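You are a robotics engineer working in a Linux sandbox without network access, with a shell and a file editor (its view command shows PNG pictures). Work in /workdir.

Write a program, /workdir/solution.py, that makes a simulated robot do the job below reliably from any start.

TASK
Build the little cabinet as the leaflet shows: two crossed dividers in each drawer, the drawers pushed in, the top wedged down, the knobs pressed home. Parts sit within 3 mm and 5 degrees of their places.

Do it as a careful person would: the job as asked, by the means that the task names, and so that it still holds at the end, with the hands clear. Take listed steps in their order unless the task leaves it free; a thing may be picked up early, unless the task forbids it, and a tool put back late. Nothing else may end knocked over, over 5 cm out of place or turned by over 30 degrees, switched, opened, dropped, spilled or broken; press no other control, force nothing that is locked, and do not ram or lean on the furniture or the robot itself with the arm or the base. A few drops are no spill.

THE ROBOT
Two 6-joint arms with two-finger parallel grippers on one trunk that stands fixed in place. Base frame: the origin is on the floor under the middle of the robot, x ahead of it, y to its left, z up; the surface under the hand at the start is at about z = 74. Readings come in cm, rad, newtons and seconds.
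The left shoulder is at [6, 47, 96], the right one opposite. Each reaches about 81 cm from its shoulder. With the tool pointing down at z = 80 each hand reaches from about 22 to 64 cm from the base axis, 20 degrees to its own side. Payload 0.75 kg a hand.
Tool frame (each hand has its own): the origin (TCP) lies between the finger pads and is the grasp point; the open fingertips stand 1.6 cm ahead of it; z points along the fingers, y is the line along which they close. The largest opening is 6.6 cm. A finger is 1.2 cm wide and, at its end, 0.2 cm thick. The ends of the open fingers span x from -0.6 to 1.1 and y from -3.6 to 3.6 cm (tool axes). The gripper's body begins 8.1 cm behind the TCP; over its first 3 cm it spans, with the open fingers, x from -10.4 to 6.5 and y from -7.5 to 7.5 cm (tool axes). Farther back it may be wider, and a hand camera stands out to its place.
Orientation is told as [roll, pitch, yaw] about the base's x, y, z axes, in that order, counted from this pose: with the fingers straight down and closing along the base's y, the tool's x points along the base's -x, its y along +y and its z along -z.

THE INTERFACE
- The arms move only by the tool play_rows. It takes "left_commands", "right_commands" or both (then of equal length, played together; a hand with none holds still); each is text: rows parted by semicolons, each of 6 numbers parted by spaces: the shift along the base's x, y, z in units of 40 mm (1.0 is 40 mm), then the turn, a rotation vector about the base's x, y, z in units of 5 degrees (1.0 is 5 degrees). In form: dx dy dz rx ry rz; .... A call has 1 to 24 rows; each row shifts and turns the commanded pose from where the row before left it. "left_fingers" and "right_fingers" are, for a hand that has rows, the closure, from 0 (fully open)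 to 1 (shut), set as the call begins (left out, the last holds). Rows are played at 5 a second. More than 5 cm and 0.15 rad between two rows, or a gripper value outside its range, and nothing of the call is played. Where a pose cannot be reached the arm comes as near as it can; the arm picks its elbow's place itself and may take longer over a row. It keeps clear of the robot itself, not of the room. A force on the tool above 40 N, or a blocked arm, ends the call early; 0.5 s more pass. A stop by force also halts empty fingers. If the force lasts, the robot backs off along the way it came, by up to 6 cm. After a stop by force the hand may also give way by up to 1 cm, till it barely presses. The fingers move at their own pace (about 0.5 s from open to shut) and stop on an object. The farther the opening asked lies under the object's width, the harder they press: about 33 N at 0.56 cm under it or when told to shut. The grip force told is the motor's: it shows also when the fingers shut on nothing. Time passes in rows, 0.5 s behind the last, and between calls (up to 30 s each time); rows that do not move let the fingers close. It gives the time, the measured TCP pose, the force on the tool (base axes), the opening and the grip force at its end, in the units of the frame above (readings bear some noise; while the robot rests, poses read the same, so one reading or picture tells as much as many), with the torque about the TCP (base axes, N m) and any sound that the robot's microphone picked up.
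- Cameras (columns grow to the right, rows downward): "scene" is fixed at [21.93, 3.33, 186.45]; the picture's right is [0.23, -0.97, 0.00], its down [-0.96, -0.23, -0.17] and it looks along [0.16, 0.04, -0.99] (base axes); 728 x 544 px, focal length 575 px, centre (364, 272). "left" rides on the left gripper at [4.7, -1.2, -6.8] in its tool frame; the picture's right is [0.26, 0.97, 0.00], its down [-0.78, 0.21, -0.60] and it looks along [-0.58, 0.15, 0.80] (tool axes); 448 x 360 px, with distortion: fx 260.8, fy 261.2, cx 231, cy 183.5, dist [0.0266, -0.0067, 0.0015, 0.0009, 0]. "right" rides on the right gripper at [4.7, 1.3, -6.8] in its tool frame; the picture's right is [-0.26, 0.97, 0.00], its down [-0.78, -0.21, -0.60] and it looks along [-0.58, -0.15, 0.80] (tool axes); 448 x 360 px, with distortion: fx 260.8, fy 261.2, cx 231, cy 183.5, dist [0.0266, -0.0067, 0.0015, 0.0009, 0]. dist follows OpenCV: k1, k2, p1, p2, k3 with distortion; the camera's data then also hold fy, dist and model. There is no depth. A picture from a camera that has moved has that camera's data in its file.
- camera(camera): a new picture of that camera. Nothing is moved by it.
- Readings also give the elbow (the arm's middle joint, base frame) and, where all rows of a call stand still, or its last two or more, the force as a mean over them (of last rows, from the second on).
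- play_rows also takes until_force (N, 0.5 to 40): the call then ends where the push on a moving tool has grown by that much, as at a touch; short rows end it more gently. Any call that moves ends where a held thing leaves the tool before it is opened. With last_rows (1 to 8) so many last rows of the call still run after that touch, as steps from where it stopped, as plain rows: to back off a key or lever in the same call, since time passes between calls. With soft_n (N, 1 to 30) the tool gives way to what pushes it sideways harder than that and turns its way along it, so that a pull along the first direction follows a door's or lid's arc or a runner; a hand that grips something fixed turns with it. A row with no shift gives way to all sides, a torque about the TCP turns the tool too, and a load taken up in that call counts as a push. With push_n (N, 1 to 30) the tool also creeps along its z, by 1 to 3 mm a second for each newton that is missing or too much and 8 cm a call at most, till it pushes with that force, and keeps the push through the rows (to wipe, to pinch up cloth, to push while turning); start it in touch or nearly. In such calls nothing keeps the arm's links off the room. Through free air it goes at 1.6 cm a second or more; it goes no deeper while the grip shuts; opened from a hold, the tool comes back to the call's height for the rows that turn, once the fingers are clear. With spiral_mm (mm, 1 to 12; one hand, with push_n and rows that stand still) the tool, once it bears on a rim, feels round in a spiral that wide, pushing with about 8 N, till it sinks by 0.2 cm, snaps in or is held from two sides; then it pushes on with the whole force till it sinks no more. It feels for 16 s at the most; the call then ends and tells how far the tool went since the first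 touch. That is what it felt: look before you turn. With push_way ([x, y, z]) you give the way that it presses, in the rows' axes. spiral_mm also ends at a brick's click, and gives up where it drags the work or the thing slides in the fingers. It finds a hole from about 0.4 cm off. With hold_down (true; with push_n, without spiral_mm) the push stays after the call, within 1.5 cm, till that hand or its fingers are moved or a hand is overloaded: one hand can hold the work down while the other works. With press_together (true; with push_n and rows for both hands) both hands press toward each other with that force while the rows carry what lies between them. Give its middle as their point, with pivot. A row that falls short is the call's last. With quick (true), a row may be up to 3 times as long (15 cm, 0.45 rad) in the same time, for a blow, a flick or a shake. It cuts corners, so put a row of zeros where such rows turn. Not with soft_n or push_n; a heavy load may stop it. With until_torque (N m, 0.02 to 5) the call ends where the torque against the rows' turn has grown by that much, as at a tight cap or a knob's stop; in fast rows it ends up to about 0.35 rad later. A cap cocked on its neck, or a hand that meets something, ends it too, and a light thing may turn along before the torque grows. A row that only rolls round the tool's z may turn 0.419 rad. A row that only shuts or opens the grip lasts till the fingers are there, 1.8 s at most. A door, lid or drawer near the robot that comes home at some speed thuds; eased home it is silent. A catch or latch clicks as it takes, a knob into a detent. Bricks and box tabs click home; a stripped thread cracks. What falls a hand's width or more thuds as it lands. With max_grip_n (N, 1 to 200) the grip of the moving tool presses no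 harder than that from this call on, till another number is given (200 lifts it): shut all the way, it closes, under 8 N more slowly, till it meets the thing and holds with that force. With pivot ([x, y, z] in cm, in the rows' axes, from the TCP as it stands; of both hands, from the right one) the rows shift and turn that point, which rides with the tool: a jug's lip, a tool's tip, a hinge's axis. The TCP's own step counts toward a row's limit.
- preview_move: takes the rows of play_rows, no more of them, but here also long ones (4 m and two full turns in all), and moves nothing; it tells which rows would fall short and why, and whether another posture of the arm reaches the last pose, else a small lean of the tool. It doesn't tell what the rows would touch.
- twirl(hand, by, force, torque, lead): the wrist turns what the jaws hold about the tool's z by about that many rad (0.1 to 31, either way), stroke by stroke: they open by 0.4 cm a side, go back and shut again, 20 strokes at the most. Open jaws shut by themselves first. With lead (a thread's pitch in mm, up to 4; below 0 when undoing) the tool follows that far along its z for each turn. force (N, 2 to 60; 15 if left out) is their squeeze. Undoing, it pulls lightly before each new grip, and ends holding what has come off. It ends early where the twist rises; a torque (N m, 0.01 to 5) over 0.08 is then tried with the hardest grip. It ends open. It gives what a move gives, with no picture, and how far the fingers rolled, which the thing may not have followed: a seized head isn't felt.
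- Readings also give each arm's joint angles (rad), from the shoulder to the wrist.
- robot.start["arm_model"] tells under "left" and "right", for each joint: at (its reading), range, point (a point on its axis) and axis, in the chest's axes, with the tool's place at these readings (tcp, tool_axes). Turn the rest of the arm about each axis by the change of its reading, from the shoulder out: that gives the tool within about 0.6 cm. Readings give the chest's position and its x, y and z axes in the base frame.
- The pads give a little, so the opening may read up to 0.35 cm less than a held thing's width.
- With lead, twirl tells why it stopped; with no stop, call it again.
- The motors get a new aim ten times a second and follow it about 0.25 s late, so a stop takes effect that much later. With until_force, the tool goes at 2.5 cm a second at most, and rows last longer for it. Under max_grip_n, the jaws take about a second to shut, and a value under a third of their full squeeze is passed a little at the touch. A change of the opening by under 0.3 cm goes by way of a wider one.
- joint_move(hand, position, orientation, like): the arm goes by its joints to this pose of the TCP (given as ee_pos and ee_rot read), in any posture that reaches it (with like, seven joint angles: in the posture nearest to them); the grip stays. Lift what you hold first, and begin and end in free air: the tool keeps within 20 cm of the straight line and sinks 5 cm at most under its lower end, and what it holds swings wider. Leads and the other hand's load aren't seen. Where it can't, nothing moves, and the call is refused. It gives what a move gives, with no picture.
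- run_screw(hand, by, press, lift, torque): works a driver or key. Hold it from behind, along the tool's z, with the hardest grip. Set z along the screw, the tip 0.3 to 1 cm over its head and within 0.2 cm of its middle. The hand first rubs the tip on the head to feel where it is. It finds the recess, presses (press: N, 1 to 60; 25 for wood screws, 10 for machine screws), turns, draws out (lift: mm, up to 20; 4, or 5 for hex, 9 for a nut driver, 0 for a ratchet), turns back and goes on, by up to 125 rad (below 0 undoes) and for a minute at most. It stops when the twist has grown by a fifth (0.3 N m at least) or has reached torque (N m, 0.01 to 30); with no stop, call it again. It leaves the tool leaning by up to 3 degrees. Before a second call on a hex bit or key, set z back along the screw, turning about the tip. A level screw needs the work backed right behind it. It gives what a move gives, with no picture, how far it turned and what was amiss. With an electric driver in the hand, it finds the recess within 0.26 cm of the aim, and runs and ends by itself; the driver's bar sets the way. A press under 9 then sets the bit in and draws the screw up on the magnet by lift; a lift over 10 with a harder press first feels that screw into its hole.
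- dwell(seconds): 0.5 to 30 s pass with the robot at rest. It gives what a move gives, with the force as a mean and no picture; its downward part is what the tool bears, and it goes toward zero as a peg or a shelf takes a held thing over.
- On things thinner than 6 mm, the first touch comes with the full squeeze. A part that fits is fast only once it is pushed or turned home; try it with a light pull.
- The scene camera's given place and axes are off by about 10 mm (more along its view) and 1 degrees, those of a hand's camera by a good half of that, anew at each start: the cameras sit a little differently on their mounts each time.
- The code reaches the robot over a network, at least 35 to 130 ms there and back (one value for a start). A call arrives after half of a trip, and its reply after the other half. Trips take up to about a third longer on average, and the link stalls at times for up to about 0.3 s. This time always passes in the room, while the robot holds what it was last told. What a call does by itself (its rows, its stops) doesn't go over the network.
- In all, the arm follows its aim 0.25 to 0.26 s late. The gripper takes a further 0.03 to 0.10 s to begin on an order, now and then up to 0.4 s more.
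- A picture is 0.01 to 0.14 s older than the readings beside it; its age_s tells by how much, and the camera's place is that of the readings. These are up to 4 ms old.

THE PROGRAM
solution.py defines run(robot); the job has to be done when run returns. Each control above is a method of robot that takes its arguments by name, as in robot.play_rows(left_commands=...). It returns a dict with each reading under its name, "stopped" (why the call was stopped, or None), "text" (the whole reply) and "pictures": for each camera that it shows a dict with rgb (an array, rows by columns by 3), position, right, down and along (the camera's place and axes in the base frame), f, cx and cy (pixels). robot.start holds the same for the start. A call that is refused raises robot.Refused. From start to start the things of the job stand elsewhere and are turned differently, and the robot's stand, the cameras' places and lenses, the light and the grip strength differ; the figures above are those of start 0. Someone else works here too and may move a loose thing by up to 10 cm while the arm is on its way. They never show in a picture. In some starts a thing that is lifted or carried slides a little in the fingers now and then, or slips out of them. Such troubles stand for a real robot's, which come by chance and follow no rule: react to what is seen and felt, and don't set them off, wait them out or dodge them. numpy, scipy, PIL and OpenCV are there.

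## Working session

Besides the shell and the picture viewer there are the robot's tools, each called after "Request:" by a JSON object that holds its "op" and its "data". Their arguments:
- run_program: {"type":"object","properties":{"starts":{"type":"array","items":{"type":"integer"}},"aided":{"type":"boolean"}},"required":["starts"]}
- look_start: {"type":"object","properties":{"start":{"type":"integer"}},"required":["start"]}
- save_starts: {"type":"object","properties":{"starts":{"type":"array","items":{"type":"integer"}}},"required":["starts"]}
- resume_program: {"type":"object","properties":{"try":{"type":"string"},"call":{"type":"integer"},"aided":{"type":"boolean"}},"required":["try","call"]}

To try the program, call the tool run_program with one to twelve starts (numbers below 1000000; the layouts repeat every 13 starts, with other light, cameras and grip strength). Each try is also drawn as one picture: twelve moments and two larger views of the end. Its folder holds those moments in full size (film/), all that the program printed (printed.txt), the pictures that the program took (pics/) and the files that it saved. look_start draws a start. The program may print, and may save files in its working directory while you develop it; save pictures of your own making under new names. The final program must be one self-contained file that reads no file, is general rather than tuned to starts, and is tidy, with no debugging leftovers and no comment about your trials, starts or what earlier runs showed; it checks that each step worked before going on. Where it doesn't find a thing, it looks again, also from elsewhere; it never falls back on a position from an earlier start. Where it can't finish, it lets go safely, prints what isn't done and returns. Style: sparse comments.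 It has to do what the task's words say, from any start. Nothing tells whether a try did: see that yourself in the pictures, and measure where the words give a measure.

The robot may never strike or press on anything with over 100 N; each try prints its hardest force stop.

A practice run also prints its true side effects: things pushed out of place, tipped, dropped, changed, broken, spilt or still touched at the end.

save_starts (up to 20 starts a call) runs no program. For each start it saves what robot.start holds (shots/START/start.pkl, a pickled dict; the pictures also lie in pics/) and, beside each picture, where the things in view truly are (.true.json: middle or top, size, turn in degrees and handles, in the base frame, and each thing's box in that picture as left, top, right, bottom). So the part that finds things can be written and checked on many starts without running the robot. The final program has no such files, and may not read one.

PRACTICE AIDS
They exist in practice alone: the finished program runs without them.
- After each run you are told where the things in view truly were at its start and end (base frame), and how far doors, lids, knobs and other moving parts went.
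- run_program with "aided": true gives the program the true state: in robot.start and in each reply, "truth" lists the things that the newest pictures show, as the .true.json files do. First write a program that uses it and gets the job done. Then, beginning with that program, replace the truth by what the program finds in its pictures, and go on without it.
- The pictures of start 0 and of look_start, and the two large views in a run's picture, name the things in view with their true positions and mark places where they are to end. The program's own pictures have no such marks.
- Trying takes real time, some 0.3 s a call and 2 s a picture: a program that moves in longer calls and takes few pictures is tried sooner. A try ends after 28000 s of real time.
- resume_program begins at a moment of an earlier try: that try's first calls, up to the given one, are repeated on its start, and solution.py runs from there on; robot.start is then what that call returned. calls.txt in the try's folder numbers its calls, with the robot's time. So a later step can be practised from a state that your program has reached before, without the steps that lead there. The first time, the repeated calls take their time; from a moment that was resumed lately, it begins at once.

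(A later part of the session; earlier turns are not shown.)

```bash
cd /workdir; cat src/k_hands.py
```

```text
def slippage(now, before):
    """How far a thing has slid or turned in the fingers between two of its poses in the hand."""
    off = now @ inv(before)
    return max(norm(apply(off, FINGER_TIP) - FINGER_TIP), 4 * norm(rotvec(off[:3, :3])))


class Hands(Planner):
    """Takes parts, feels them into their seats and lets them go."""

    def seated(self, thing, seat, short=0.0):
        """Takes the thing to be in its seat, about so far from home."""
        thing.put(seat.short_by(np.clip(short, 0, 0.8 * seat.depth)), seat.parent)
        thing.seat = seat
        self.belief.reset(thing, spread_about(pose(seat.lead), 0.05 + 0.12 * np.abs(seat.own_way), seat.wobble))

    def unsure(self, thing, shift, turn):
        """Allows that the thing has moved, in the ways that are open to it."""
        if self.holder(thing):
            tip = inv(thing.local) @ pose(FINGER_TIP - EZ)
            covariance = spread_about(tip, (shift, 0.1 * shift, shift), (0.2 * turn, turn, 0.2 * turn))
        elif thing.parent is None:
            covariance = lying(thing.T, shift, turn, *(shift, turn) * (thing.shape in BOARDS))
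            for side in self.all_of(*SIDES.values()):
                if side.parent is thing and self.the(TOP).parent is not thing:
                    self.belief.loosen(side, spread(0.1 * min(shift, 0.3), min(2 * turn, 0.04) * vec(1, 0.2, 0.1)))
        elif thing.seat:
            self.seated(thing, thing.seat, thing.seat.shortfall(thing))
            covariance = spread(min(shift, 0.25 * thing.seat.depth) * thing.seat.own_way, 0)
        else:
            covariance = spread(min(0.5 * shift, 0.3), min(0.5 * turn, 0.06))
        self.belief.loosen(thing, covariance)

    def confirm(self, things, *arms):
        """Looks, and widens the search till those of the things that should be in view are found, with what bears them."""
        bases = {thing.root: middle_of(thing.root) for thing in things if thing.root in self.things}
        drawers = [drawer for drawer in self.all_of(DRAWER) if drawer.parent in bases]
        matches, views = self.look(*arms), self.views
        for stage, widening in enumerate(((0.3, 0.05), (0.5, 0.1), (1.2, 0.25), None)):
            lost = ([thing for thing in bases if matches.get(thing, 1) < 0.52]
                    or [thing for thing in things if matches.get(thing, 1) < 0.5])
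            crept = [drawer for drawer in drawers if matches.get(drawer, 1) < 0.5 and stage < 2]
            if not lost and not crept:
                break
            if widening is None:
                raise Trouble(f"the {lost[0].name} is not where it was")
            if stage == 1 and any(thing.parent is None and thing.shape not in RESTS for thing in lost):
                self.check_scene()
            for thing in lost + crept:
                self.unsure(thing, *widening)
            for arm in arms:
                self.belief.loosen(arm, ARM_DRIFT * 100 * bool(lost))
            matches, self.views = self.learn(views), views
        for thing, place in bases.items():
            if norm(middle_of(thing) - place) > 1.5:
                raise Trouble(f"the {thing.name} has been moved")

    def inspect(self, thing):
        """Looks at a mounted thing with either free hand; a small part that is not there is taken for lost."""
        point, small, missed = middle_of(thing), thing.shape in RESTS, False
        for arm in sorted(self.arms, key=lambda arm: norm(point - SHOULDER[arm.side])):
            if not arm.held and self.observe(arm, [thing], point):
                self.confirm([thing.root], arm)
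                self.unsure(thing, 0.4, 0.04)
                if self.learn(self.views).get(thing, 0) > 0.55 or (small and self.darkness(thing, self.views[0]) > 0.5):
                    return
                missed = True
        if missed:
            if small and thing not in self.fast:
                self.things.remove(thing)
            raise Trouble(f"the {thing.name} is not in its place")

    def holds(self, arm):
        return -0.45 < arm.gap - arm.plan.grip.width < 0.3

    def check_hold(self, arm):
        if not self.holds(arm):
            raise Trouble(f"the {arm.held.name} is not held")

    def find_in_hand(self, arm):
        """Looks at the held thing, which may have slid in the fingers; tells how far it is from the planned grip."""
        self.check_hold(arm)
        thing, start, planned = arm.held, arm.held.local, inv(arm.plan.grip.T)
        self.views = [self.view(arm)]

        def tried(local, shift, turn, odds):
            thing.local = local
            prior = spread_about(inv(local) @ pose(FINGER_TIP), (shift, 0.04, shift), (0.015, turn, 0.015))
            fit = Fit(self.views, [thing], self.things, [thing], prior, 4).search(1, 500)
            return fit.score * odds, fit.overall(), thing.local, prior
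        results, down = [tried(start, 0.1, 0.012, 1.0), tried(start, 0.25, 0.06, 0.78)], arm.tool.T[2, :3] * (-1, 0, -1)
        if results[0][1] < 0.75:
            results += [tried(moved(planned, drop * down, turn * EY, FINGER_TIP), 0.25, 0.06, 0.65)
                        for drop in (0, 0.6, 1.2, 1.8) for turn in (0, -0.17, 0.17, -0.5, 0.5)]
        _, match, local, prior = max(results, key=lambda result: result[0])
        thing.local = local if match > 0.5 else start
        if match <= 0.5:
            raise Trouble(f"the {thing.name} is not to be seen in the hand")
        self.belief.loosen(thing, prior / 4)
        self.learn(self.views)
        return slippage(thing.local, planned)

    def lies_well(self, arm):
        """Whether the held thing is seen in the hand, about as planned."""
        try:
            return self.find_in_hand(arm) < 1.2
        except Trouble:
            self.check_hold(arm)
            return False

    def grasp(self, thing, plan):
        arm, grip = plan.arm, plan.grip

        def target():
            return thing.T @ plan.like @ grip.T
        self.travel(arm, arm.solve(backed(target(), STAND_OFF)), grip.opening, not self.holder(thing))
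        for _ in range(3):
            self.unsure(thing, 0.06, 0.01)
            self.confirm([thing], arm)
            if norm(backed(target(), STAND_OFF)[:3, 3] - arm.tool.place) < 0.8:
                break
            self.slide(arm, backed(target(), STAND_OFF))
        self.follow(arm, self.line(arm, backed(target(), STAND_OFF), backed(target(), 1), 1.0)
                    + self.line(arm, backed(target(), 1), target(), 0.5))
        self.settle(arm, target(), 0.13)
        self.rest(arm, 0, 3)
        arm.plan = plan
        if not self.holds(arm):
            self.let_go(arm)
            raise Trouble(f"the fingers missed the {thing.name}")
        slip = inv(arm.tool.T) @ target() @ pose(FINGER_TIP)
        thing.put(arm.tool.T @ pose(slip[:3, 3] * (1, 0, 1), rot(EY * rotvec(slip[:3, :3])[1]))
                  @ inv(grip.T @ pose(FINGER_TIP)), arm.tool)
        self.belief.reset(thing, spread_about(grip.T @ pose(FINGER_TIP), (0.1, 0.05, 0.1), (0.015, 0.02, 0.015)))
        arm.held = thing

    def pick(self, thing, plan):
        """Takes the thing and lifts it clear; if it slides in the fingers, sets it down and takes it anew."""
        arm, parent = plan.arm, thing.parent
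        fallen = parent is None and thing.shape in BOARDS
        if fallen:
            self.lost[thing] = middle_of(thing)
        for tries_left in (3, 2, 1, 0):
            self.grasp(thing, plan)
            start, arm.load = thing.T, KINDS[thing.shape].mass
            if fallen:
                del self.lost[thing]
            elif parent is None:
                thing.home = Seat(start)
            elif thing.home is None:
                thing.home = Seat(inv(parent.T) @ start, parent, RACK_DEPTH, [thing.shape.low * EZ], wobble=0.04)
            self.slide(arm, moved(arm.tool.T, LIFT * EZ), 0.6)
            if self.find_in_hand(arm) < 0.6 or fallen or not tries_left:
                return
            self.slide(arm, moved(self.carrying(arm, start), 0.1 * EZ), 0.4)
            self.release(arm, parent, start)
            plan.like = np.eye(4)
            self.belief.reset(thing, spread((0.2, 0.2, 0.05), (0.02, 0.02, 0.05)))

    def let_go(self, arm):
        arm.held, arm.load = None, 0.0
        self.rest(arm, arm.plan.grip.parting, 1)
        self.slide(arm, backed(arm.tool.T, 4), 0.8)

    def release(self, arm, parent, T):
        arm.load = 0.0
        self.rest(arm, rows=1)
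        arm.held.put(T, parent)
        self.let_go(arm)

    def carrying(self, arm, T):
        """The tool's pose that brings the held thing to a pose."""
        return T @ inv(arm.held.local)

    def lag(self, arm, seat):
        """How far the held thing's hindmost leading point is short of its seat, and how far the thing is beside its way."""
        off = apply(inv(seat.T) @ arm.held.T, seat.leads) - seat.leads
        along = off @ seat.own_way
        return -along.min(), off.mean(0) - along.mean() * seat.own_way

    def approach(self, arm, seat):
        """Carries the held thing to just before its seat and lines it up by sight; tells which hands see it."""
        self.travel(arm, arm.solve(self.carrying(arm, seat.short_by(seat.depth + HOVER, 5 * seat.entry))))
        self.unsure(seat.root, 0.05, 0.005)
        self.find_in_hand(arm)
        self.slide(arm, self.carrying(arm, seat.short_by(seat.depth + 1, 4 * seat.entry)), 0.6)
        self.confirm([arm.held, seat.root], arm)
        point = apply(seat.short_by(seat.depth), seat.lead)
        own = unit(point - arm.camera.place)
        if not self.observe(self.other(arm), [arm.held, seat.parent], point, liking=lambda along: -2 * abs(along @ own)):
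            return [arm]
        self.confirm([arm.held, seat.root], self.other(arm))
        return self.arms

    def review(self, arm, seat, eyes):
        """Looks after a touch, which may have turned the held thing in the fingers or shifted the work."""
        self.check_hold(arm)
        before = arm.held.local
        self.unsure(arm.held, 0.06, 0.05)
        self.unsure(seat.root, 0.08, 0.007)
        self.confirm([arm.held, seat.root], *eyes)
        if slippage(arm.held.local, before) > 1.2:
            arm.held.local = before
            raise Trouble(f"the {arm.held.name} has slid in the fingers")

    def dip(self, arm, seat, beside, deep):
        """Moves the held thing from just before its seat to so deep into it, allowing for how it drifted aside before."""
        drift = np.mean(seat.drifts[-3:] or [0], 0)
        aim = beside - drift ** 3 / (drift ** 2 + 0.1 ** 2)
        before, within = (self.carrying(arm, seat.short_by(seat.depth + ahead, aim)) for ahead in (0.4, -deep))
        self.slide(arm, before, 0.5)
        self.settle(arm, before, 0.09, apply(arm.held.local, seat.lead), 2)
        self.follow(arm, self.line(arm, before, within, 0.35))
        seat.drifts.append((self.lag(arm, seat)[1] - aim).clip(-0.4, 0.4))

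    def peck(self, arm, seat, enters, play=0.07, tries=8):
        """Tries the held thing at its seat, each time where a hit is likeliest, till it enters."""
        errors = self.rng.standard_t(3, (300, 3)) * 0.04 * (1 - np.abs(seat.own_way))
        odds, offset = np.ones(len(errors)), np.zeros(3)
        kinship = np.exp(-np.sum((errors[:, None] - errors) ** 2, 2) / (2 * play ** 2))
        for _ in range(tries):
            if enters(seat.entry + offset):
                return
            odds *= 1 - 0.6 * np.all(np.abs(self.lag(arm, seat)[1] - seat.entry - errors) < play, 1)
            offset = errors[np.argmax(kinship @ odds)]
            self.slide(arm, moved(arm.tool.T, -0.6 * seat.way), 0.5)
        raise Trouble(f"the {arm.held.name} does not enter")

    def drive(self, arm, seat, eyes, short, force=3.0):
        """Lowers the entered thing in stages, and rocks it where it sticks."""
        left, beside = self.lag(arm, seat)
        track, drift, stage, stalls = beside.clip(-0.1, 0.1), np.zeros(3), 0.9, 0

        def aim(distance):
            return self.carrying(arm, seat.short_by(max(distance, short - 0.15), track - drift))
        while left > short + (0.25 if stalls > 2 else 0.12):
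            if stalls > 4 or left > seat.depth - 0.15:
                raise Trouble(f"the {arm.held.name} sticks")
            if stalls:
                point = apply(arm.held.T, seat.lead)
                self.follow(arm, [arm.joints(moved(aim(left - 0.15 * k), self.rng.normal(0, 0.08, 3),
                                                   self.rng.normal(0, 0.01, 3), point)) for k in range(6)],
                            force=seat.way * force * stalls / 2)
            else:
                self.slide(arm, aim(left - stage), 0.5)
            wanted = min(left - short, 0.75 if stalls else stage)
            self.check_hold(arm)
            if stage < 1 or -arm.force @ seat.way > 7 or left - self.lag(arm, seat)[0] < wanted - 0.3:
                self.review(arm, seat, eyes)
            before, (left, beside) = left, self.lag(arm, seat)
            drift = (drift + excess(beside - track, 0.1)).clip(-0.3, 0.3)
            stalls = 0 if before - left > max(0.6 * wanted, 0.2) else stalls + 1
            stage = 0.9 if stalls else 1.8

    def run_in(self, arm, seat, eyes, short):
        """Slides the entered thing along its level way in stages. Its drag would pull the soft arm aside and jam it, so
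        the arm pushes against that drag, and eases off where it sticks."""
        left, beside = self.lag(arm, seat)
        track, drift, stalls = seat.ride + 0.5 * EY * beside.clip(-0.1, 0.1), np.zeros(3), 0
        while left > short + 0.25:
            goal, drag = max(left - 0.9, short - 0.1), 4 * arm.load * min(1 + stalls, 2.5)
            self.slide(arm, self.carrying(arm, seat.short_by(goal, track - drift)), 0.4, force=drag * seat.way)
            self.check_hold(arm)
            if left > seat.depth - 1.2 or self.lag(arm, seat)[0] > goal + 0.35:
                self.review(arm, seat, eyes)
            left, beside = self.lag(arm, seat)
            if left < goal + 0.45:
                drift = (drift + 0.7 * excess(beside - track, 0.12)).clip(-0.3, 0.3)
                continue
            stalls += 1
            self.slide(arm, self.carrying(arm, seat.short_by(left + 0.4 * (not seat.bears(left)), track - drift)), 0.3)
            if stalls > 4 or seat.bears(left) or left > seat.depth - 0.15:
                raise Trouble(f"the {arm.held.name} sticks")
            left = self.lag(arm, seat)[0]

    def work_in(self, arm, seat, eyes, short):
        def enters(beside):
            self.dip(arm, seat, beside, 0.65)
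            self.review(arm, seat, eyes)
            left, beside = self.lag(arm, seat)
            return left < seat.depth - 0.33 and norm(beside - seat.entry) < 0.35
        self.peck(arm, seat, enters)
        (self.run_in if seat.level else self.drive)(arm, seat, eyes, short)

    def face(self, thing, way, plan, make_room=True):
        """Brings the shut fingers to just before the thing."""
        self.travel(plan.arm, plan.arm.solve(thing.T @ pose(-1.5 * way) @ plan.grip.T), 0, make_room)
        self.confirm([thing.root], plan.arm)

    def touch(self, thing, way, plan):
        """Lays the shut fingers against the thing."""
        near = thing.T @ pose(-0.5 * way) @ plan.grip.T
        self.slide(plan.arm, near, 0.5)
        self.settle(plan.arm, near, 0.12)
        self.slide(plan.arm, thing.T @ pose(0.1 * way) @ plan.grip.T, 0.3)

    def withdraw(self, arm, way):
        """Stops pressing and backs off."""
        self.follow(arm, [arm.q] * 3 + self.line(arm, arm.tool.T, moved(arm.tool.T, -3 * way), 0.8))

    def push(self, thing, seat, point, force=3.0):
        """Pushes a loose thing home with the shut fingers."""
        plan = self.plan_push(thing, seat, [point], self.arms, force * seat.way)
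        if plan is None:
            raise Trouble(f"no hand reaches the {thing.name} to push it")
        arm = plan.arm
        self.face(thing, seat.own_way, plan)
        self.touch(thing, seat.own_way, plan)

        def left():
            return (point - apply(inv(seat.T) @ arm.tool.T @ inv(plan.grip.T), point)) @ seat.own_way

        def aim(distance):
            return seat.short_by(max(distance, -0.2)) @ plan.grip.T
        try:
            goal = left()
            while goal > -0.1 and left() < goal + 0.6:
                goal -= 1.3
                self.slide(arm, aim(goal), 0.4, force=seat.way * force / 2)
            self.follow(arm, [arm.joints(aim(left() - 0.5))] * 4, force=seat.way * force)
            self.seated(thing, seat, left())
            self.unsure(seat.root, 0.15, 0.01)
        finally:
            self.withdraw(arm, seat.way)
        self.confirm([thing], arm)
        if seat.shortfall(thing) > 0.5:
            raise Trouble(f"the {thing.name} does not go home")

    def insert(self, arm, seat, short=0.0):
        """Brings the held thing into a seat and lets it go."""
        thing, thing.seat = arm.held, seat
        eyes = self.approach(arm, seat)
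        try:
            self.work_in(arm, seat, eyes, short)
        except Trouble:
            if not self.holds(arm):
                raise
            if not seat.bears(self.lag(arm, seat)[0]):
                self.slide(arm, moved(arm.tool.T, (self.lag(arm, seat)[0] - seat.depth - 1) * seat.way), 0.5)
                raise
        left = self.lag(arm, seat)[0] * seat.level
        self.release(arm, seat.parent, thing.T)
        self.seated(thing, seat, left)
        self.unsure(seat.root, 0.03, 0.005)
        self.confirm([thing], arm)

    def lay_down(self, arm, T):
        """Sets the held thing on the table."""
        thing, seat = arm.held, Seat(T)
        self.travel(arm, arm.solve(self.carrying(arm, seat.short_by(HOVER))))
        self.lies_well(arm)
        self.slide(arm, self.carrying(arm, seat.short_by(0.4)), 0.5)
        self.settle(arm, self.carrying(arm, seat.short_by(0.4)), 0.2)
        self.slide(arm, self.carrying(arm, seat.short_by(-0.2)), 0.25)
        T = moved(T, (thing.place - seat.place) * (1, 1, 0))
        self.release(arm, None, laid_flat(WEDGE, T) if thing.shape is WEDGE else T)
        self.belief.reset(thing, lying(thing.T, 0.3, 0.05, 0.02, 0.002))
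        self.confirm([thing], arm)

    def put_back(self, arm):
        home = arm.plan.interim or arm.held.home
        if home and home.parent:
            self.insert(arm, home)
        elif home:
            self.lay_down(arm, home.T)

    def put_aside(self, arm):
        for T, _ in self.free_places(arm.held, arm.held.place[:2], ()):
            qs = [arm.solve(self.carrying(arm, moved(T, height * EZ))) for height in (0, HOVER)]
            if all(q is not None for q in qs) and self.room(arm, qs, None) < math.inf:
                return self.lay_down(arm, T)

    def move(self, thing, seat, plan):
        """Brings a thing to a place where it is to wait."""
        plan.interim = seat
        self.pick(thing, plan)
        self.put_back(plan.arm)

    def hand_over(self, thing, T, giving, taking):
        self.pick(thing, giving)
        self.travel(giving.arm, giving.arm.solve(self.carrying(giving.arm, T)))
        self.find_in_hand(giving.arm)
        self.grasp(thing, taking)
        taking.arm.load, thing.home = KINDS[thing.shape].mass, None
        self.let_go(giving.arm)
        self.find_in_hand(taking.arm)

    def holder(self, thing):
        return next((arm for arm in self.arms if arm.held is thing), None)

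    def relocate(self, thing, near, onward=lambda: 0.0, avoid=()):
        """Moves a thing to a better place on the table; tells whether there was one."""
        move = self.plan_move(thing, near, onward, avoid)
        if move:
            self.move(thing, *move)
        return bool(move)

    def shove(self, thing):
        """Pushes a thing that no grip takes some way along the table; it must then be found anew."""
        sweep = self.plan_shove(thing)
        if sweep:
            arm, start, end = sweep
            self.travel(arm, arm.solve(moved(start, LIFT * EZ)), 0)
            self.slide(arm, start, 0.6)
            self.settle(arm, start, 0.13)
            thing.local = moved(thing.T, 0.6 * between(start, end)[0])
            self.mislay(thing)
            self.slide(arm, end, 0.5)
            self.slide(arm, moved(arm.tool.T, LIFT * EZ - 0.1 * between(start, end)[0]), 0.6)

    def make_handy(self, thing, placings):
        """Moves a thing that no grip brings to its seat to where one may; tells whether it could."""
        if thing.shape not in DIVIDERS:
            return thing.parent is None and (self.relocate(thing, HANDY, lambda: self.cost_of(thing, placings))
                                             or thing.shape in RESTS and self.relocate(thing, HANDY, lambda: 5 * toppled(thing)))
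        if thing.parent and tilt_of(thing.T) < 0.3:
            return False
        stopover = self.plan_stopover(thing)
        if stopover:
            self.move(thing, *stopover[1:])
            return True
        return self.relocate(thing, thing.place[:2], lambda: (self.plan_stopover(thing) or [math.inf])[0])

    def fetch(self, thing, seat):
        """Takes a part in a grip that suits its seat, by way of other places or of the other hand if it must."""
        for _ in range(4):
            placings = self.placings(thing, seat)
            plan = self.plan(thing, placings)
            if (plan is None or plan.cost > AWKWARD) and thing.shape is BACK:
                handover = self.plan_handover(thing, placings)
                if handover and (plan is None or handover[2].cost < plan.cost - 0.5):
                    return self.hand_over(thing, *handover)
            if plan:
                return self.pick(thing, plan)
            if not self.make_handy(thing, placings):
                break
        if thing.parent is None and thing.shape in (*RESTS, *DIVIDERS):
            self.shove(thing)
        raise Trouble(f"no grip brings the {thing.name} to its place")

    def mount(self, thing, seat):
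        """Takes a part to its seat, from wherever it has got to."""
        if seat.has(thing):
            return self.inspect(thing)
        if not self.holder(thing):
            self.fetch(thing, seat)
        arm = self.holder(thing)
        self.insert(arm, seat, arm.plan.short)

    def mislay(self, thing):
        """Notes that the thing lies in an unknown way, somewhere below where it was."""
        if thing.shape in RESTS:
            self.things.remove(thing)
        else:
            self.lost[thing] = vec(*middle_of(thing)[:2], TABLE + 1.5)
            thing.put(laid_flat(thing.shape, thing.T))
            self.belief.reset(thing, spread(0.1, 0.01))

    def recover(self, afresh):
        """Gets a clear view after a trouble; to begin afresh, the hands put back what they hold."""
        for arm in self.arms:
            if arm.held and not self.holds(arm):
                self.mislay(arm.held)
                arm.held, arm.load = None, 0.0
            if arm.held and (afresh or arm.plan.interim or not self.lies_well(arm)):
                self.put_back(arm)
        for arm in self.arms:
            if arm.adrift or not arm.held:
                self.park(arm)
        self.anchor()
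        for thing, point in list(self.lost.items()):
            seat = self.find_fallen(thing, point)
            if seat:
                self.seated(thing, seat)
            del self.lost[thing]
            for arm in self.arms:
                self.park(arm)
        if not self.check_scene():
            for arm in self.arms:
                self.park(arm)
            self.check_scene()
        self.spots += [thing for thing in self.all_of(*RESTS) if thing.parent is None]
        self.things = [thing for thing in self.things if thing not in self.spots]
        self.note_small_parts(self.views[0])

    def attempt(self, step, *arguments):
        """Does a step; after a trouble it looks again and tries anew."""
        for count in range(8):
            try:
                if count:
                    self.recover(count % 2 == 0)
                else:
                    self.check_scene()
                return step(*arguments)
            except Trouble as trouble:
                last = trouble
        raise last
```

```bash
cd /workdir; cat src/l_press.py src/m_job.py src/n_run.py
```

```text
class Press(Hands):
    """Presses the knobs home while the other hand holds the cabinet down."""

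    @contextlib.contextmanager
    def held_down(self, arm, way):
        """Keeps the cabinet from sliding or tipping; gives the arm's commanded posture for a push along the way."""
        top, other = self.the(TOP), self.other(arm)
        ahead = other.joints(moved(other.tool.T, (0.5 if other.held else 2) * way))
        pressing = other.command(ahead, 0, min(SNAP_FORCE, other.strength(ahead, way)) * way)

        def answer(push):
            return -HOLD_DOWN * EZ - COUNTER * push * way

        def crowding(q):
            """The robot also stops two hands whose commanded poses would meet."""
            gaps = 0
            for own, others in ((q, ahead), (arm.command(q, 0, answer(SNAP_FORCE)), pressing)):
                with other.imagined(others):
                    gaps += least_gap(*arm.cloud([own], 0), other.body, False)[0]
            return 2 * FAR - gaps + self.rng.uniform(0, 0.5)
        points = [vec(-3.7, y * np.sign(SHOULDER[arm.side][1]), TOP_THICKNESS) for y in (1, 3.5)]
        plan = self.plan_push(top, Seat(top.local, top.parent), points, [arm], 1.15 * answer(SNAP_FORCE), crowding)
        if plan is None:
            raise Trouble("no hand can hold the cabinet down")
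        self.face(top, -EZ, plan, False)
        self.touch(top, -EZ, plan)
        q = arm.q
        try:
            self.play({arm: [arm.command(q, 0, share * answer(0)) for share in (0.2, 0.4, 0.6, 0.8, 1, 1)]})
            yield lambda push: arm.command(q, 0, answer(push))
        finally:
            self.withdraw(arm, -EZ)

    def bear(self, arm, thing, way, bracing):
        """Presses ever harder, as far as the arm can, till the thing snaps home."""
        start, aside, snaps, other = arm.tool.T, np.zeros(3), self.snaps, self.other(arm)

        def strayed():
            return apply(arm.tool.T, FINGER_TIP) - apply(start, FINGER_TIP)

        def in_line():
            return arm.joints(moved(start, way * np.clip(strayed() @ way, 0, 0.6)))
        try:
            for force in np.linspace(5, min(SNAP_FORCE, 1.05 * arm.strength(arm.q, way)), 8):
                aside -= 4 * (strayed() - way * (strayed() @ way))
                self.play({arm: [arm.command(in_line(), 0, force * way + aside)] * 2, other: [bracing(force)] * 2})
                if self.snaps > snaps or norm(strayed()) > 1.1:
                    break
            self.play({arm: [arm.command(arm.q, 0)] * 3, other: [bracing(0)] * 3})
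            if arm.held:
                self.follow(arm, [in_line()] * 2, force=2 * way)
        finally:
            self.unsure(self.the(FOOT), 0.1, 0.01)
            if self.snaps > snaps:
                self.fast.add(thing)

    def lean(self, arm, seat, beside):
        """Lays the knob's peg lightly against the drawer; tells where the joints' readings then put the fingertips."""
        self.dip(arm, seat, beside, 0.3)
        self.follow(arm, [arm.joints(self.carrying(arm, seat.short_by(seat.depth - 0.3, beside)))] * 4, force=4 * seat.way)
        return arm.read_tip()

    def work_in(self, arm, seat, eyes, short):
        """A peg sinks too little into its hole for that to be seen, so its depth is felt from the drawer's front."""
        if not seat.tight:
            return super().work_in(arm, seat, eyes, short)
        self.slide(arm, self.carrying(arm, seat.short_by(seat.depth + 0.6, 0.9 * EY)), 0.5)
        self.seated(seat.parent, seat.parent.seat)
        front = self.lean(arm, seat, 0.9 * EY)
        self.review(arm, seat, eyes)
        self.slide(arm, moved(arm.tool.T, -0.5 * seat.way), 0.5)
        seat.drifts.clear()

        def enters(beside):
            sunk = (self.lean(arm, seat, beside) - front) @ seat.way > 0.13
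            if not sunk:
                self.review(arm, seat, eyes)
            return sunk
        self.peck(arm, seat, enters)
        # A peg that has gone in must not be pulled at, whatever ends the pressing.
        with contextlib.suppress(Trouble), self.held_down(self.other(arm), seat.way) as bracing:
            self.bear(arm, arm.held, seat.way, bracing)
        if (arm.read_tip() - front) @ seat.way < 0.3:
            raise Trouble("the knob does not enter")

    def plan_press(self, knob, seat):
        return self.plan_push(knob, seat, [KNOB_HEAD], self.arms, SNAP_FORCE * seat.way)

    def press(self, knob, seat):
        """Presses a knob home with the shut fingers."""
        if any(arm.adrift for arm in self.arms):
            self.recover(False)
        plan = self.plan_press(knob, seat)
        if plan is None:
            raise Trouble("no hand reaches the knob to press it")
        arm = plan.arm
        self.face(knob, seat.own_way, plan)
        with self.held_down(self.other(arm), seat.way) as bracing:
            self.touch(knob, seat.own_way, plan)
            try:
                self.bear(arm, knob, seat.way, bracing)
            finally:
                self.withdraw(arm, seat.way)
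        if knob not in self.fast:
            raise Trouble("the knob does not snap home")
        self.seated(knob, seat)
        self.confirm([knob], arm)
BUILDING_ROOM = Shape([((-7, 8), (-10.1, 10.1), (-2.2, 17)), ((-18, 0), (-7.5, 7.5), (-0.6, 13))])
SURROUNDINGS = Shape(pieces=BUILDING_ROOM.pieces + [box_corners((-9, 24), (-17, 17), (-2.2, 3))])


def side_seat(foot, sign):
    return Seat(pose((0, sign * SIDE_Y, 0)), foot, TENON_DEPTH, box_corners((-3, 3), (0,), (-TENON_DEPTH,)))


def back_seat(foot):
    return Seat(pose((GROOVE_X, 0, 0)), foot, SIDE_HEIGHT, (7 * EY, -7 * EY), shorts=(0.0, 0.7, 1.4, 2.1, 2.8))


def divider_seat(drawer, shape):
    return Seat(flat(CROSSING_X, 0, DRAWER_FLOOR, QUARTER * (shape is SHORT_DIVIDER)), drawer, DRAWER_HEIGHT - DRAWER_FLOOR,
                (shape.low * EY, shape.high * EY))


def drawer_seat(foot, level):
    heights, shorts = ((0.25, 0.15), (3.0, 3.6, 4.1)) if level == 2 else ((0.1, 0.1), (3.0, 3.7, 4.3, 5.0))
    return Seat(pose((-0.55, 0, RUNNER_TOPS[level])), foot, 9.9, box_corners((DRAWER_HALF,), (-6.5, 6.5), (1.8,)), EX,
                heights, shorts)


def top_seat(foot):
    return Seat(pose((0, 0, SIDE_HEIGHT)), foot, TENON_TOP - SIDE_HEIGHT, (SIDE_Y * EY, -SIDE_Y * EY))


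def wedge_seat(foot, sign):
    return Seat(flat(0, sign * (SIDE_Y + 0.3), SIDE_HEIGHT + TOP_THICKNESS, -sign * QUARTER), foot, 2.6, [(2.3, 0, 0.4)], EX,
                (0.15, 0.04), (1.2, 1.6))


def knob_seat(drawer):
    return Seat(pose((-DRAWER_HALF, 0, HOLE_HEIGHT)), drawer, PEG_LENGTH, [PEG_LENGTH * EX], EX, wobble=0.06, tight=True)


class Job(Press):
    """The leaflet's steps."""

    def begin(self):
        self.find_mounts()
        view = self.whole_table()
        self.find_large_parts(view)
        for thing in self.astray(self.find_large_parts(view), 0.5):
            raise Trouble(f"the {thing.name} is not to be seen")
        self.map_table(view)
        self.find_arm_errors()
        self.look(None)
        self.map_table(view)
        self.note_small_parts(view)

    def sites(self):
        """Poses of the foot at which the large things leave room to build, the likeliest first, each with a cost."""
        foot = self.the(FOOT)
        places = np.array(list(itertools.product(range(40, 53), range(-6, 17), range(-20, 21, 10))))
        poses = [flat(x, y, TABLE + FOOT_HEIGHT, yaw * DEG) for x, y, yaw in places]
        things = self.obstacles([foot])
        gaps = self.gaps_at(BUILDING_ROOM, poses, [thing for thing in things if thing.shape not in RESTS])
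        crowding = 3 * np.exp(-np.abs(gaps) / 0.8) + 2 * (self.gaps_at(BUILDING_ROOM, poses, things) < 0.3)
        odds = crowding + (((places - (45, 3, -5)) / (5, 10, 20)) ** 2).sum(1) + self.rng.uniform(size=len(places))
        return [(poses[k], crowding[k]) for k in np.argsort(odds) if gaps[k] > 0.3]

    def carcass(self, site):
        """The large parts in their order, each with its seat."""
        foot = self.the(FOOT)
        return [(foot, Seat(site)), *[(self.the(SIDES[sign]), side_seat(foot, sign)) for sign in (1, -1)],
                (self.the(BACK), back_seat(foot)),
                *[(drawer, drawer_seat(foot, level)) for level, drawer in enumerate(self.all_of(DRAWER))],
                (self.the(TOP), top_seat(foot))]

    def later_cost(self, site, thing):
        """What it would cost to mount a wedge or a knob from where it lies, once the large parts stand at a site."""
        seat = knob_seat(self.all_of(DRAWER)[1]) if thing.shape is KNOB else wedge_seat(self.the(FOOT), 1)
        with contextlib.ExitStack() as built:
            for large, place in self.carcass(site):
                built.enter_context(imagined((large, place.T, place.parent)))
            return self.cost_of(thing, self.placings(thing, seat))

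    def effort(self, site):
        """What the building would cost with the foot at a site."""
        foot, drawers = self.the(FOOT), self.all_of(DRAWER)
        knobs = [thing for thing in self.things + self.spots if thing.shape is KNOB] + [part(KNOB)] * 3
        steps = [*self.carcass(site), *[(part(WEDGE), wedge_seat(foot, sign)) for sign in (1, -1)],
                 (knobs[0], knob_seat(drawers[0])), (knobs[1], knob_seat(drawers[2]))]
        total = 0
        with contextlib.ExitStack() as built:
            for thing, seat in steps:
                placings = self.placings(thing, seat)
                plan = self.plan(thing, placings)
                cost = cheapest(placings.bounds, placings.surcharge)[1] + 3
                if plan is None and (cost == math.inf or thing.shape in (FOOT, *SIDES.values())):
                    return math.inf
                total += min(cost, plan.cost) if plan else cost
                built.enter_context(imagined((thing, seat.T, seat.parent)))
            press = self.plan_press(knobs[0], knob_seat(drawers[0]))
        return total + 2 * press.cost if press else math.inf

    def choose_site(self):
        rated = []
        for site, crowding in self.sites()[:80]:
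            with imagined(*[(thing, moved(thing.T, -50 * EZ), None) for thing in self.in_the_way(site, RESTS)]):
                cost = self.effort(site) + crowding
            if cost < math.inf:
                rated.append((cost, site))
            if len(rated) == 8:
                break
        if not rated:
            raise Trouble("there is no room to build")
        return min(rated, key=lambda entry: entry[0])[1]

    def in_the_way(self, site, shapes, room=BUILDING_ROOM):
        return [thing for thing in self.things + self.spots if thing.parent is None and thing.shape in shapes
                and self.gaps_at(thing.shape, [thing.T], [Frame(site, None, room)])[0] < 0.2]

    def clear(self, site):
        """Moves the small parts that lie in the way, or that no hand could take once the cabinet stands."""
        near = apply(site, (-14, 0, 0))[:2]
        for thing in self.in_the_way(site, RESTS, SURROUNDINGS):
            thing = self.identify(thing) if thing in self.spots else thing
            later = functools.partial(self.later_cost, site, thing)
            if thing and (thing in self.in_the_way(site, RESTS) or later() == math.inf):
                if not self.relocate(thing, near, later, [Frame(site, None, BUILDING_ROOM)]):
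                    self.relocate(thing, near, avoid=[Frame(site, None, SURROUNDINGS)])
        for thing in self.in_the_way(site, RESTS):
            raise Trouble(f"a {thing.name} is in the way")

    def urgent(self, thing, cost):
        """Whether a loose part lies where the work is done, or keeps the fingers from a fallen divider."""
        if thing.shape not in DIVIDERS:
            return thing in self.in_the_way(self.the(FOOT).T, [thing.shape])
        near = [other for other in self.all_of(*DIVIDERS if thing.parent else [DRAWER]) if other.parent is None]
        return self.gaps_at(thing.shape, [thing.T], near)[0] < 1.8 and (cost < math.inf or thing.parent is None)

    def part_for(self, shape, seat):
        """The part that is in the seat or in a hand; else the loose one that is easiest to bring there."""
        for thing in self.all_of(shape):
            if seat.has(thing) or self.holder(thing):
                return thing
        if shape in RESTS:
            self.find_small_part(shape)
        costs = {thing: self.cost_of(thing, self.placings(thing, seat)) for thing in self.all_of(shape)
                 if thing.parent is None or thing.parent.shape is DIVIDER_RACK}
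        return min(costs, key=lambda thing: (not self.urgent(thing, costs[thing]), costs[thing], -thing.place[0]))

    def set_foot(self):
        foot = self.the(FOOT)
        if not self.holder(foot):
            self.site = self.choose_site()
            self.clear(self.site)
            self.fetch(foot, Seat(self.site))
        self.lay_down(self.holder(foot), self.site)

    def set_side(self, sign):
        self.mount(self.the(SIDES[sign]), side_seat(self.the(FOOT), sign))

    def set_back(self):
        self.mount(self.the(BACK), back_seat(self.the(FOOT)))

    def set_divider(self, drawer, shape):
        seat = divider_seat(drawer, shape)
        divider = self.part_for(shape, seat)

        def effort():
            cost = max(self.cost_of(one, self.placings(one, divider_seat(drawer, one.shape))) for one in both)
            return cost if cost < 2 else math.inf
        both = [one for one in (divider, self.part_for(SHORT_DIVIDER, divider_seat(drawer, SHORT_DIVIDER)))
                if one.root.shape is DIVIDER_RACK and tilt_of(one.T) < 0.3]
        if divider in both and effort() == math.inf:
            self.relocate(drawer, drawer.place[:2], effort, [Frame(self.the(FOOT).T, None, BUILDING_ROOM)])
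        self.mount(divider, seat)

    def set_drawer(self, level):
        seat = drawer_seat(self.the(FOOT), level)
        drawer = self.part_for(DRAWER, seat)
        self.mount(drawer, seat)
        if norm(drawer.place - seat.place) > 0.2:
            knobs = [knob for knob in self.all_of(KNOB) if knob.parent is drawer]
            self.push(drawer, seat, apply(knobs[0].local, KNOB_HEAD) if knobs else vec(-DRAWER_HALF, 0, 2.95))

    def set_top(self):
        self.mount(self.the(TOP), top_seat(self.the(FOOT)))

    def set_wedge(self, sign):
        seat = wedge_seat(self.the(FOOT), sign)
        wedge = self.part_for(WEDGE, seat)
        self.mount(wedge, seat)
        if norm(wedge.place - seat.place) > 0.3:
            self.push(wedge, seat, vec(-2.3, 0, 0.65), 1.5)

    def set_knob(self, level):
        seat = knob_seat(sorted(self.all_of(DRAWER), key=lambda drawer: drawer.place[2])[level])
        knob = self.part_for(KNOB, seat)
        self.mount(knob, seat)
        if knob not in self.fast:
            self.press(knob, seat)

    def look_over(self):
        """Looks at all that is loose in the finished cabinet, and pushes home what has crept."""
        for level in range(3):
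            self.set_drawer(level)
        for sign in (1, -1):
            self.set_wedge(sign)

    def leave(self):
        """Puts down what the hands hold and takes them out of the way."""
        for arm in self.arms:
            for put in (self.put_back, self.put_aside):
                with contextlib.suppress(Trouble):
                    if arm.held and self.holds(arm):
                        put(arm)
            with contextlib.suppress(Trouble):
                self.park(arm)

    def steps(self):
        """What is to be done, in order: a name, the method and its arguments."""
        drawers, levels = sorted(self.all_of(DRAWER), key=lambda drawer: drawer.place[0]), ("bottom", "middle", "top")
        return ([("foot", self.set_foot)] + [(NAMES[SIDES[sign]], self.set_side, sign) for sign in (1, -1)]
                + [("back", self.set_back)]
                + [(f"{NAMES[shape]} {k + 1}", self.set_divider, drawer, shape)
                   for k, drawer in enumerate(drawers) for shape in (LONG_DIVIDER, SHORT_DIVIDER)]
                + [(f"{name} drawer", self.set_drawer, k) for k, name in enumerate(levels)] + [("top", self.set_top)]
                + [("left wedge", self.set_wedge, 1), ("right wedge", self.set_wedge, -1)]
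                + [(f"{name} knob", self.set_knob, k) for k, name in enumerate(levels)] + [("last check", self.look_over)])
def prepared(robot):
    """A job that knows where the parts are."""
    for tries_left in (2, 1, 0):
        job = Job(robot)
        try:
            job.begin()
            return job
        except Trouble:
            job.leave()
            if not tries_left:
                raise


def run(robot):
    try:
        job = prepared(robot)
    except Trouble as trouble:
        print(f"Nothing is built, because {trouble}.")
        return
    steps = job.steps()
    try:
        while steps:
            job.attempt(*steps[0][1:])
            del steps[0]
        print("The cabinet is built.")
    except Trouble as trouble:
        print(f"Not done, because {trouble}:", ", ".join(name for name, *_ in steps))
    job.leave()
```

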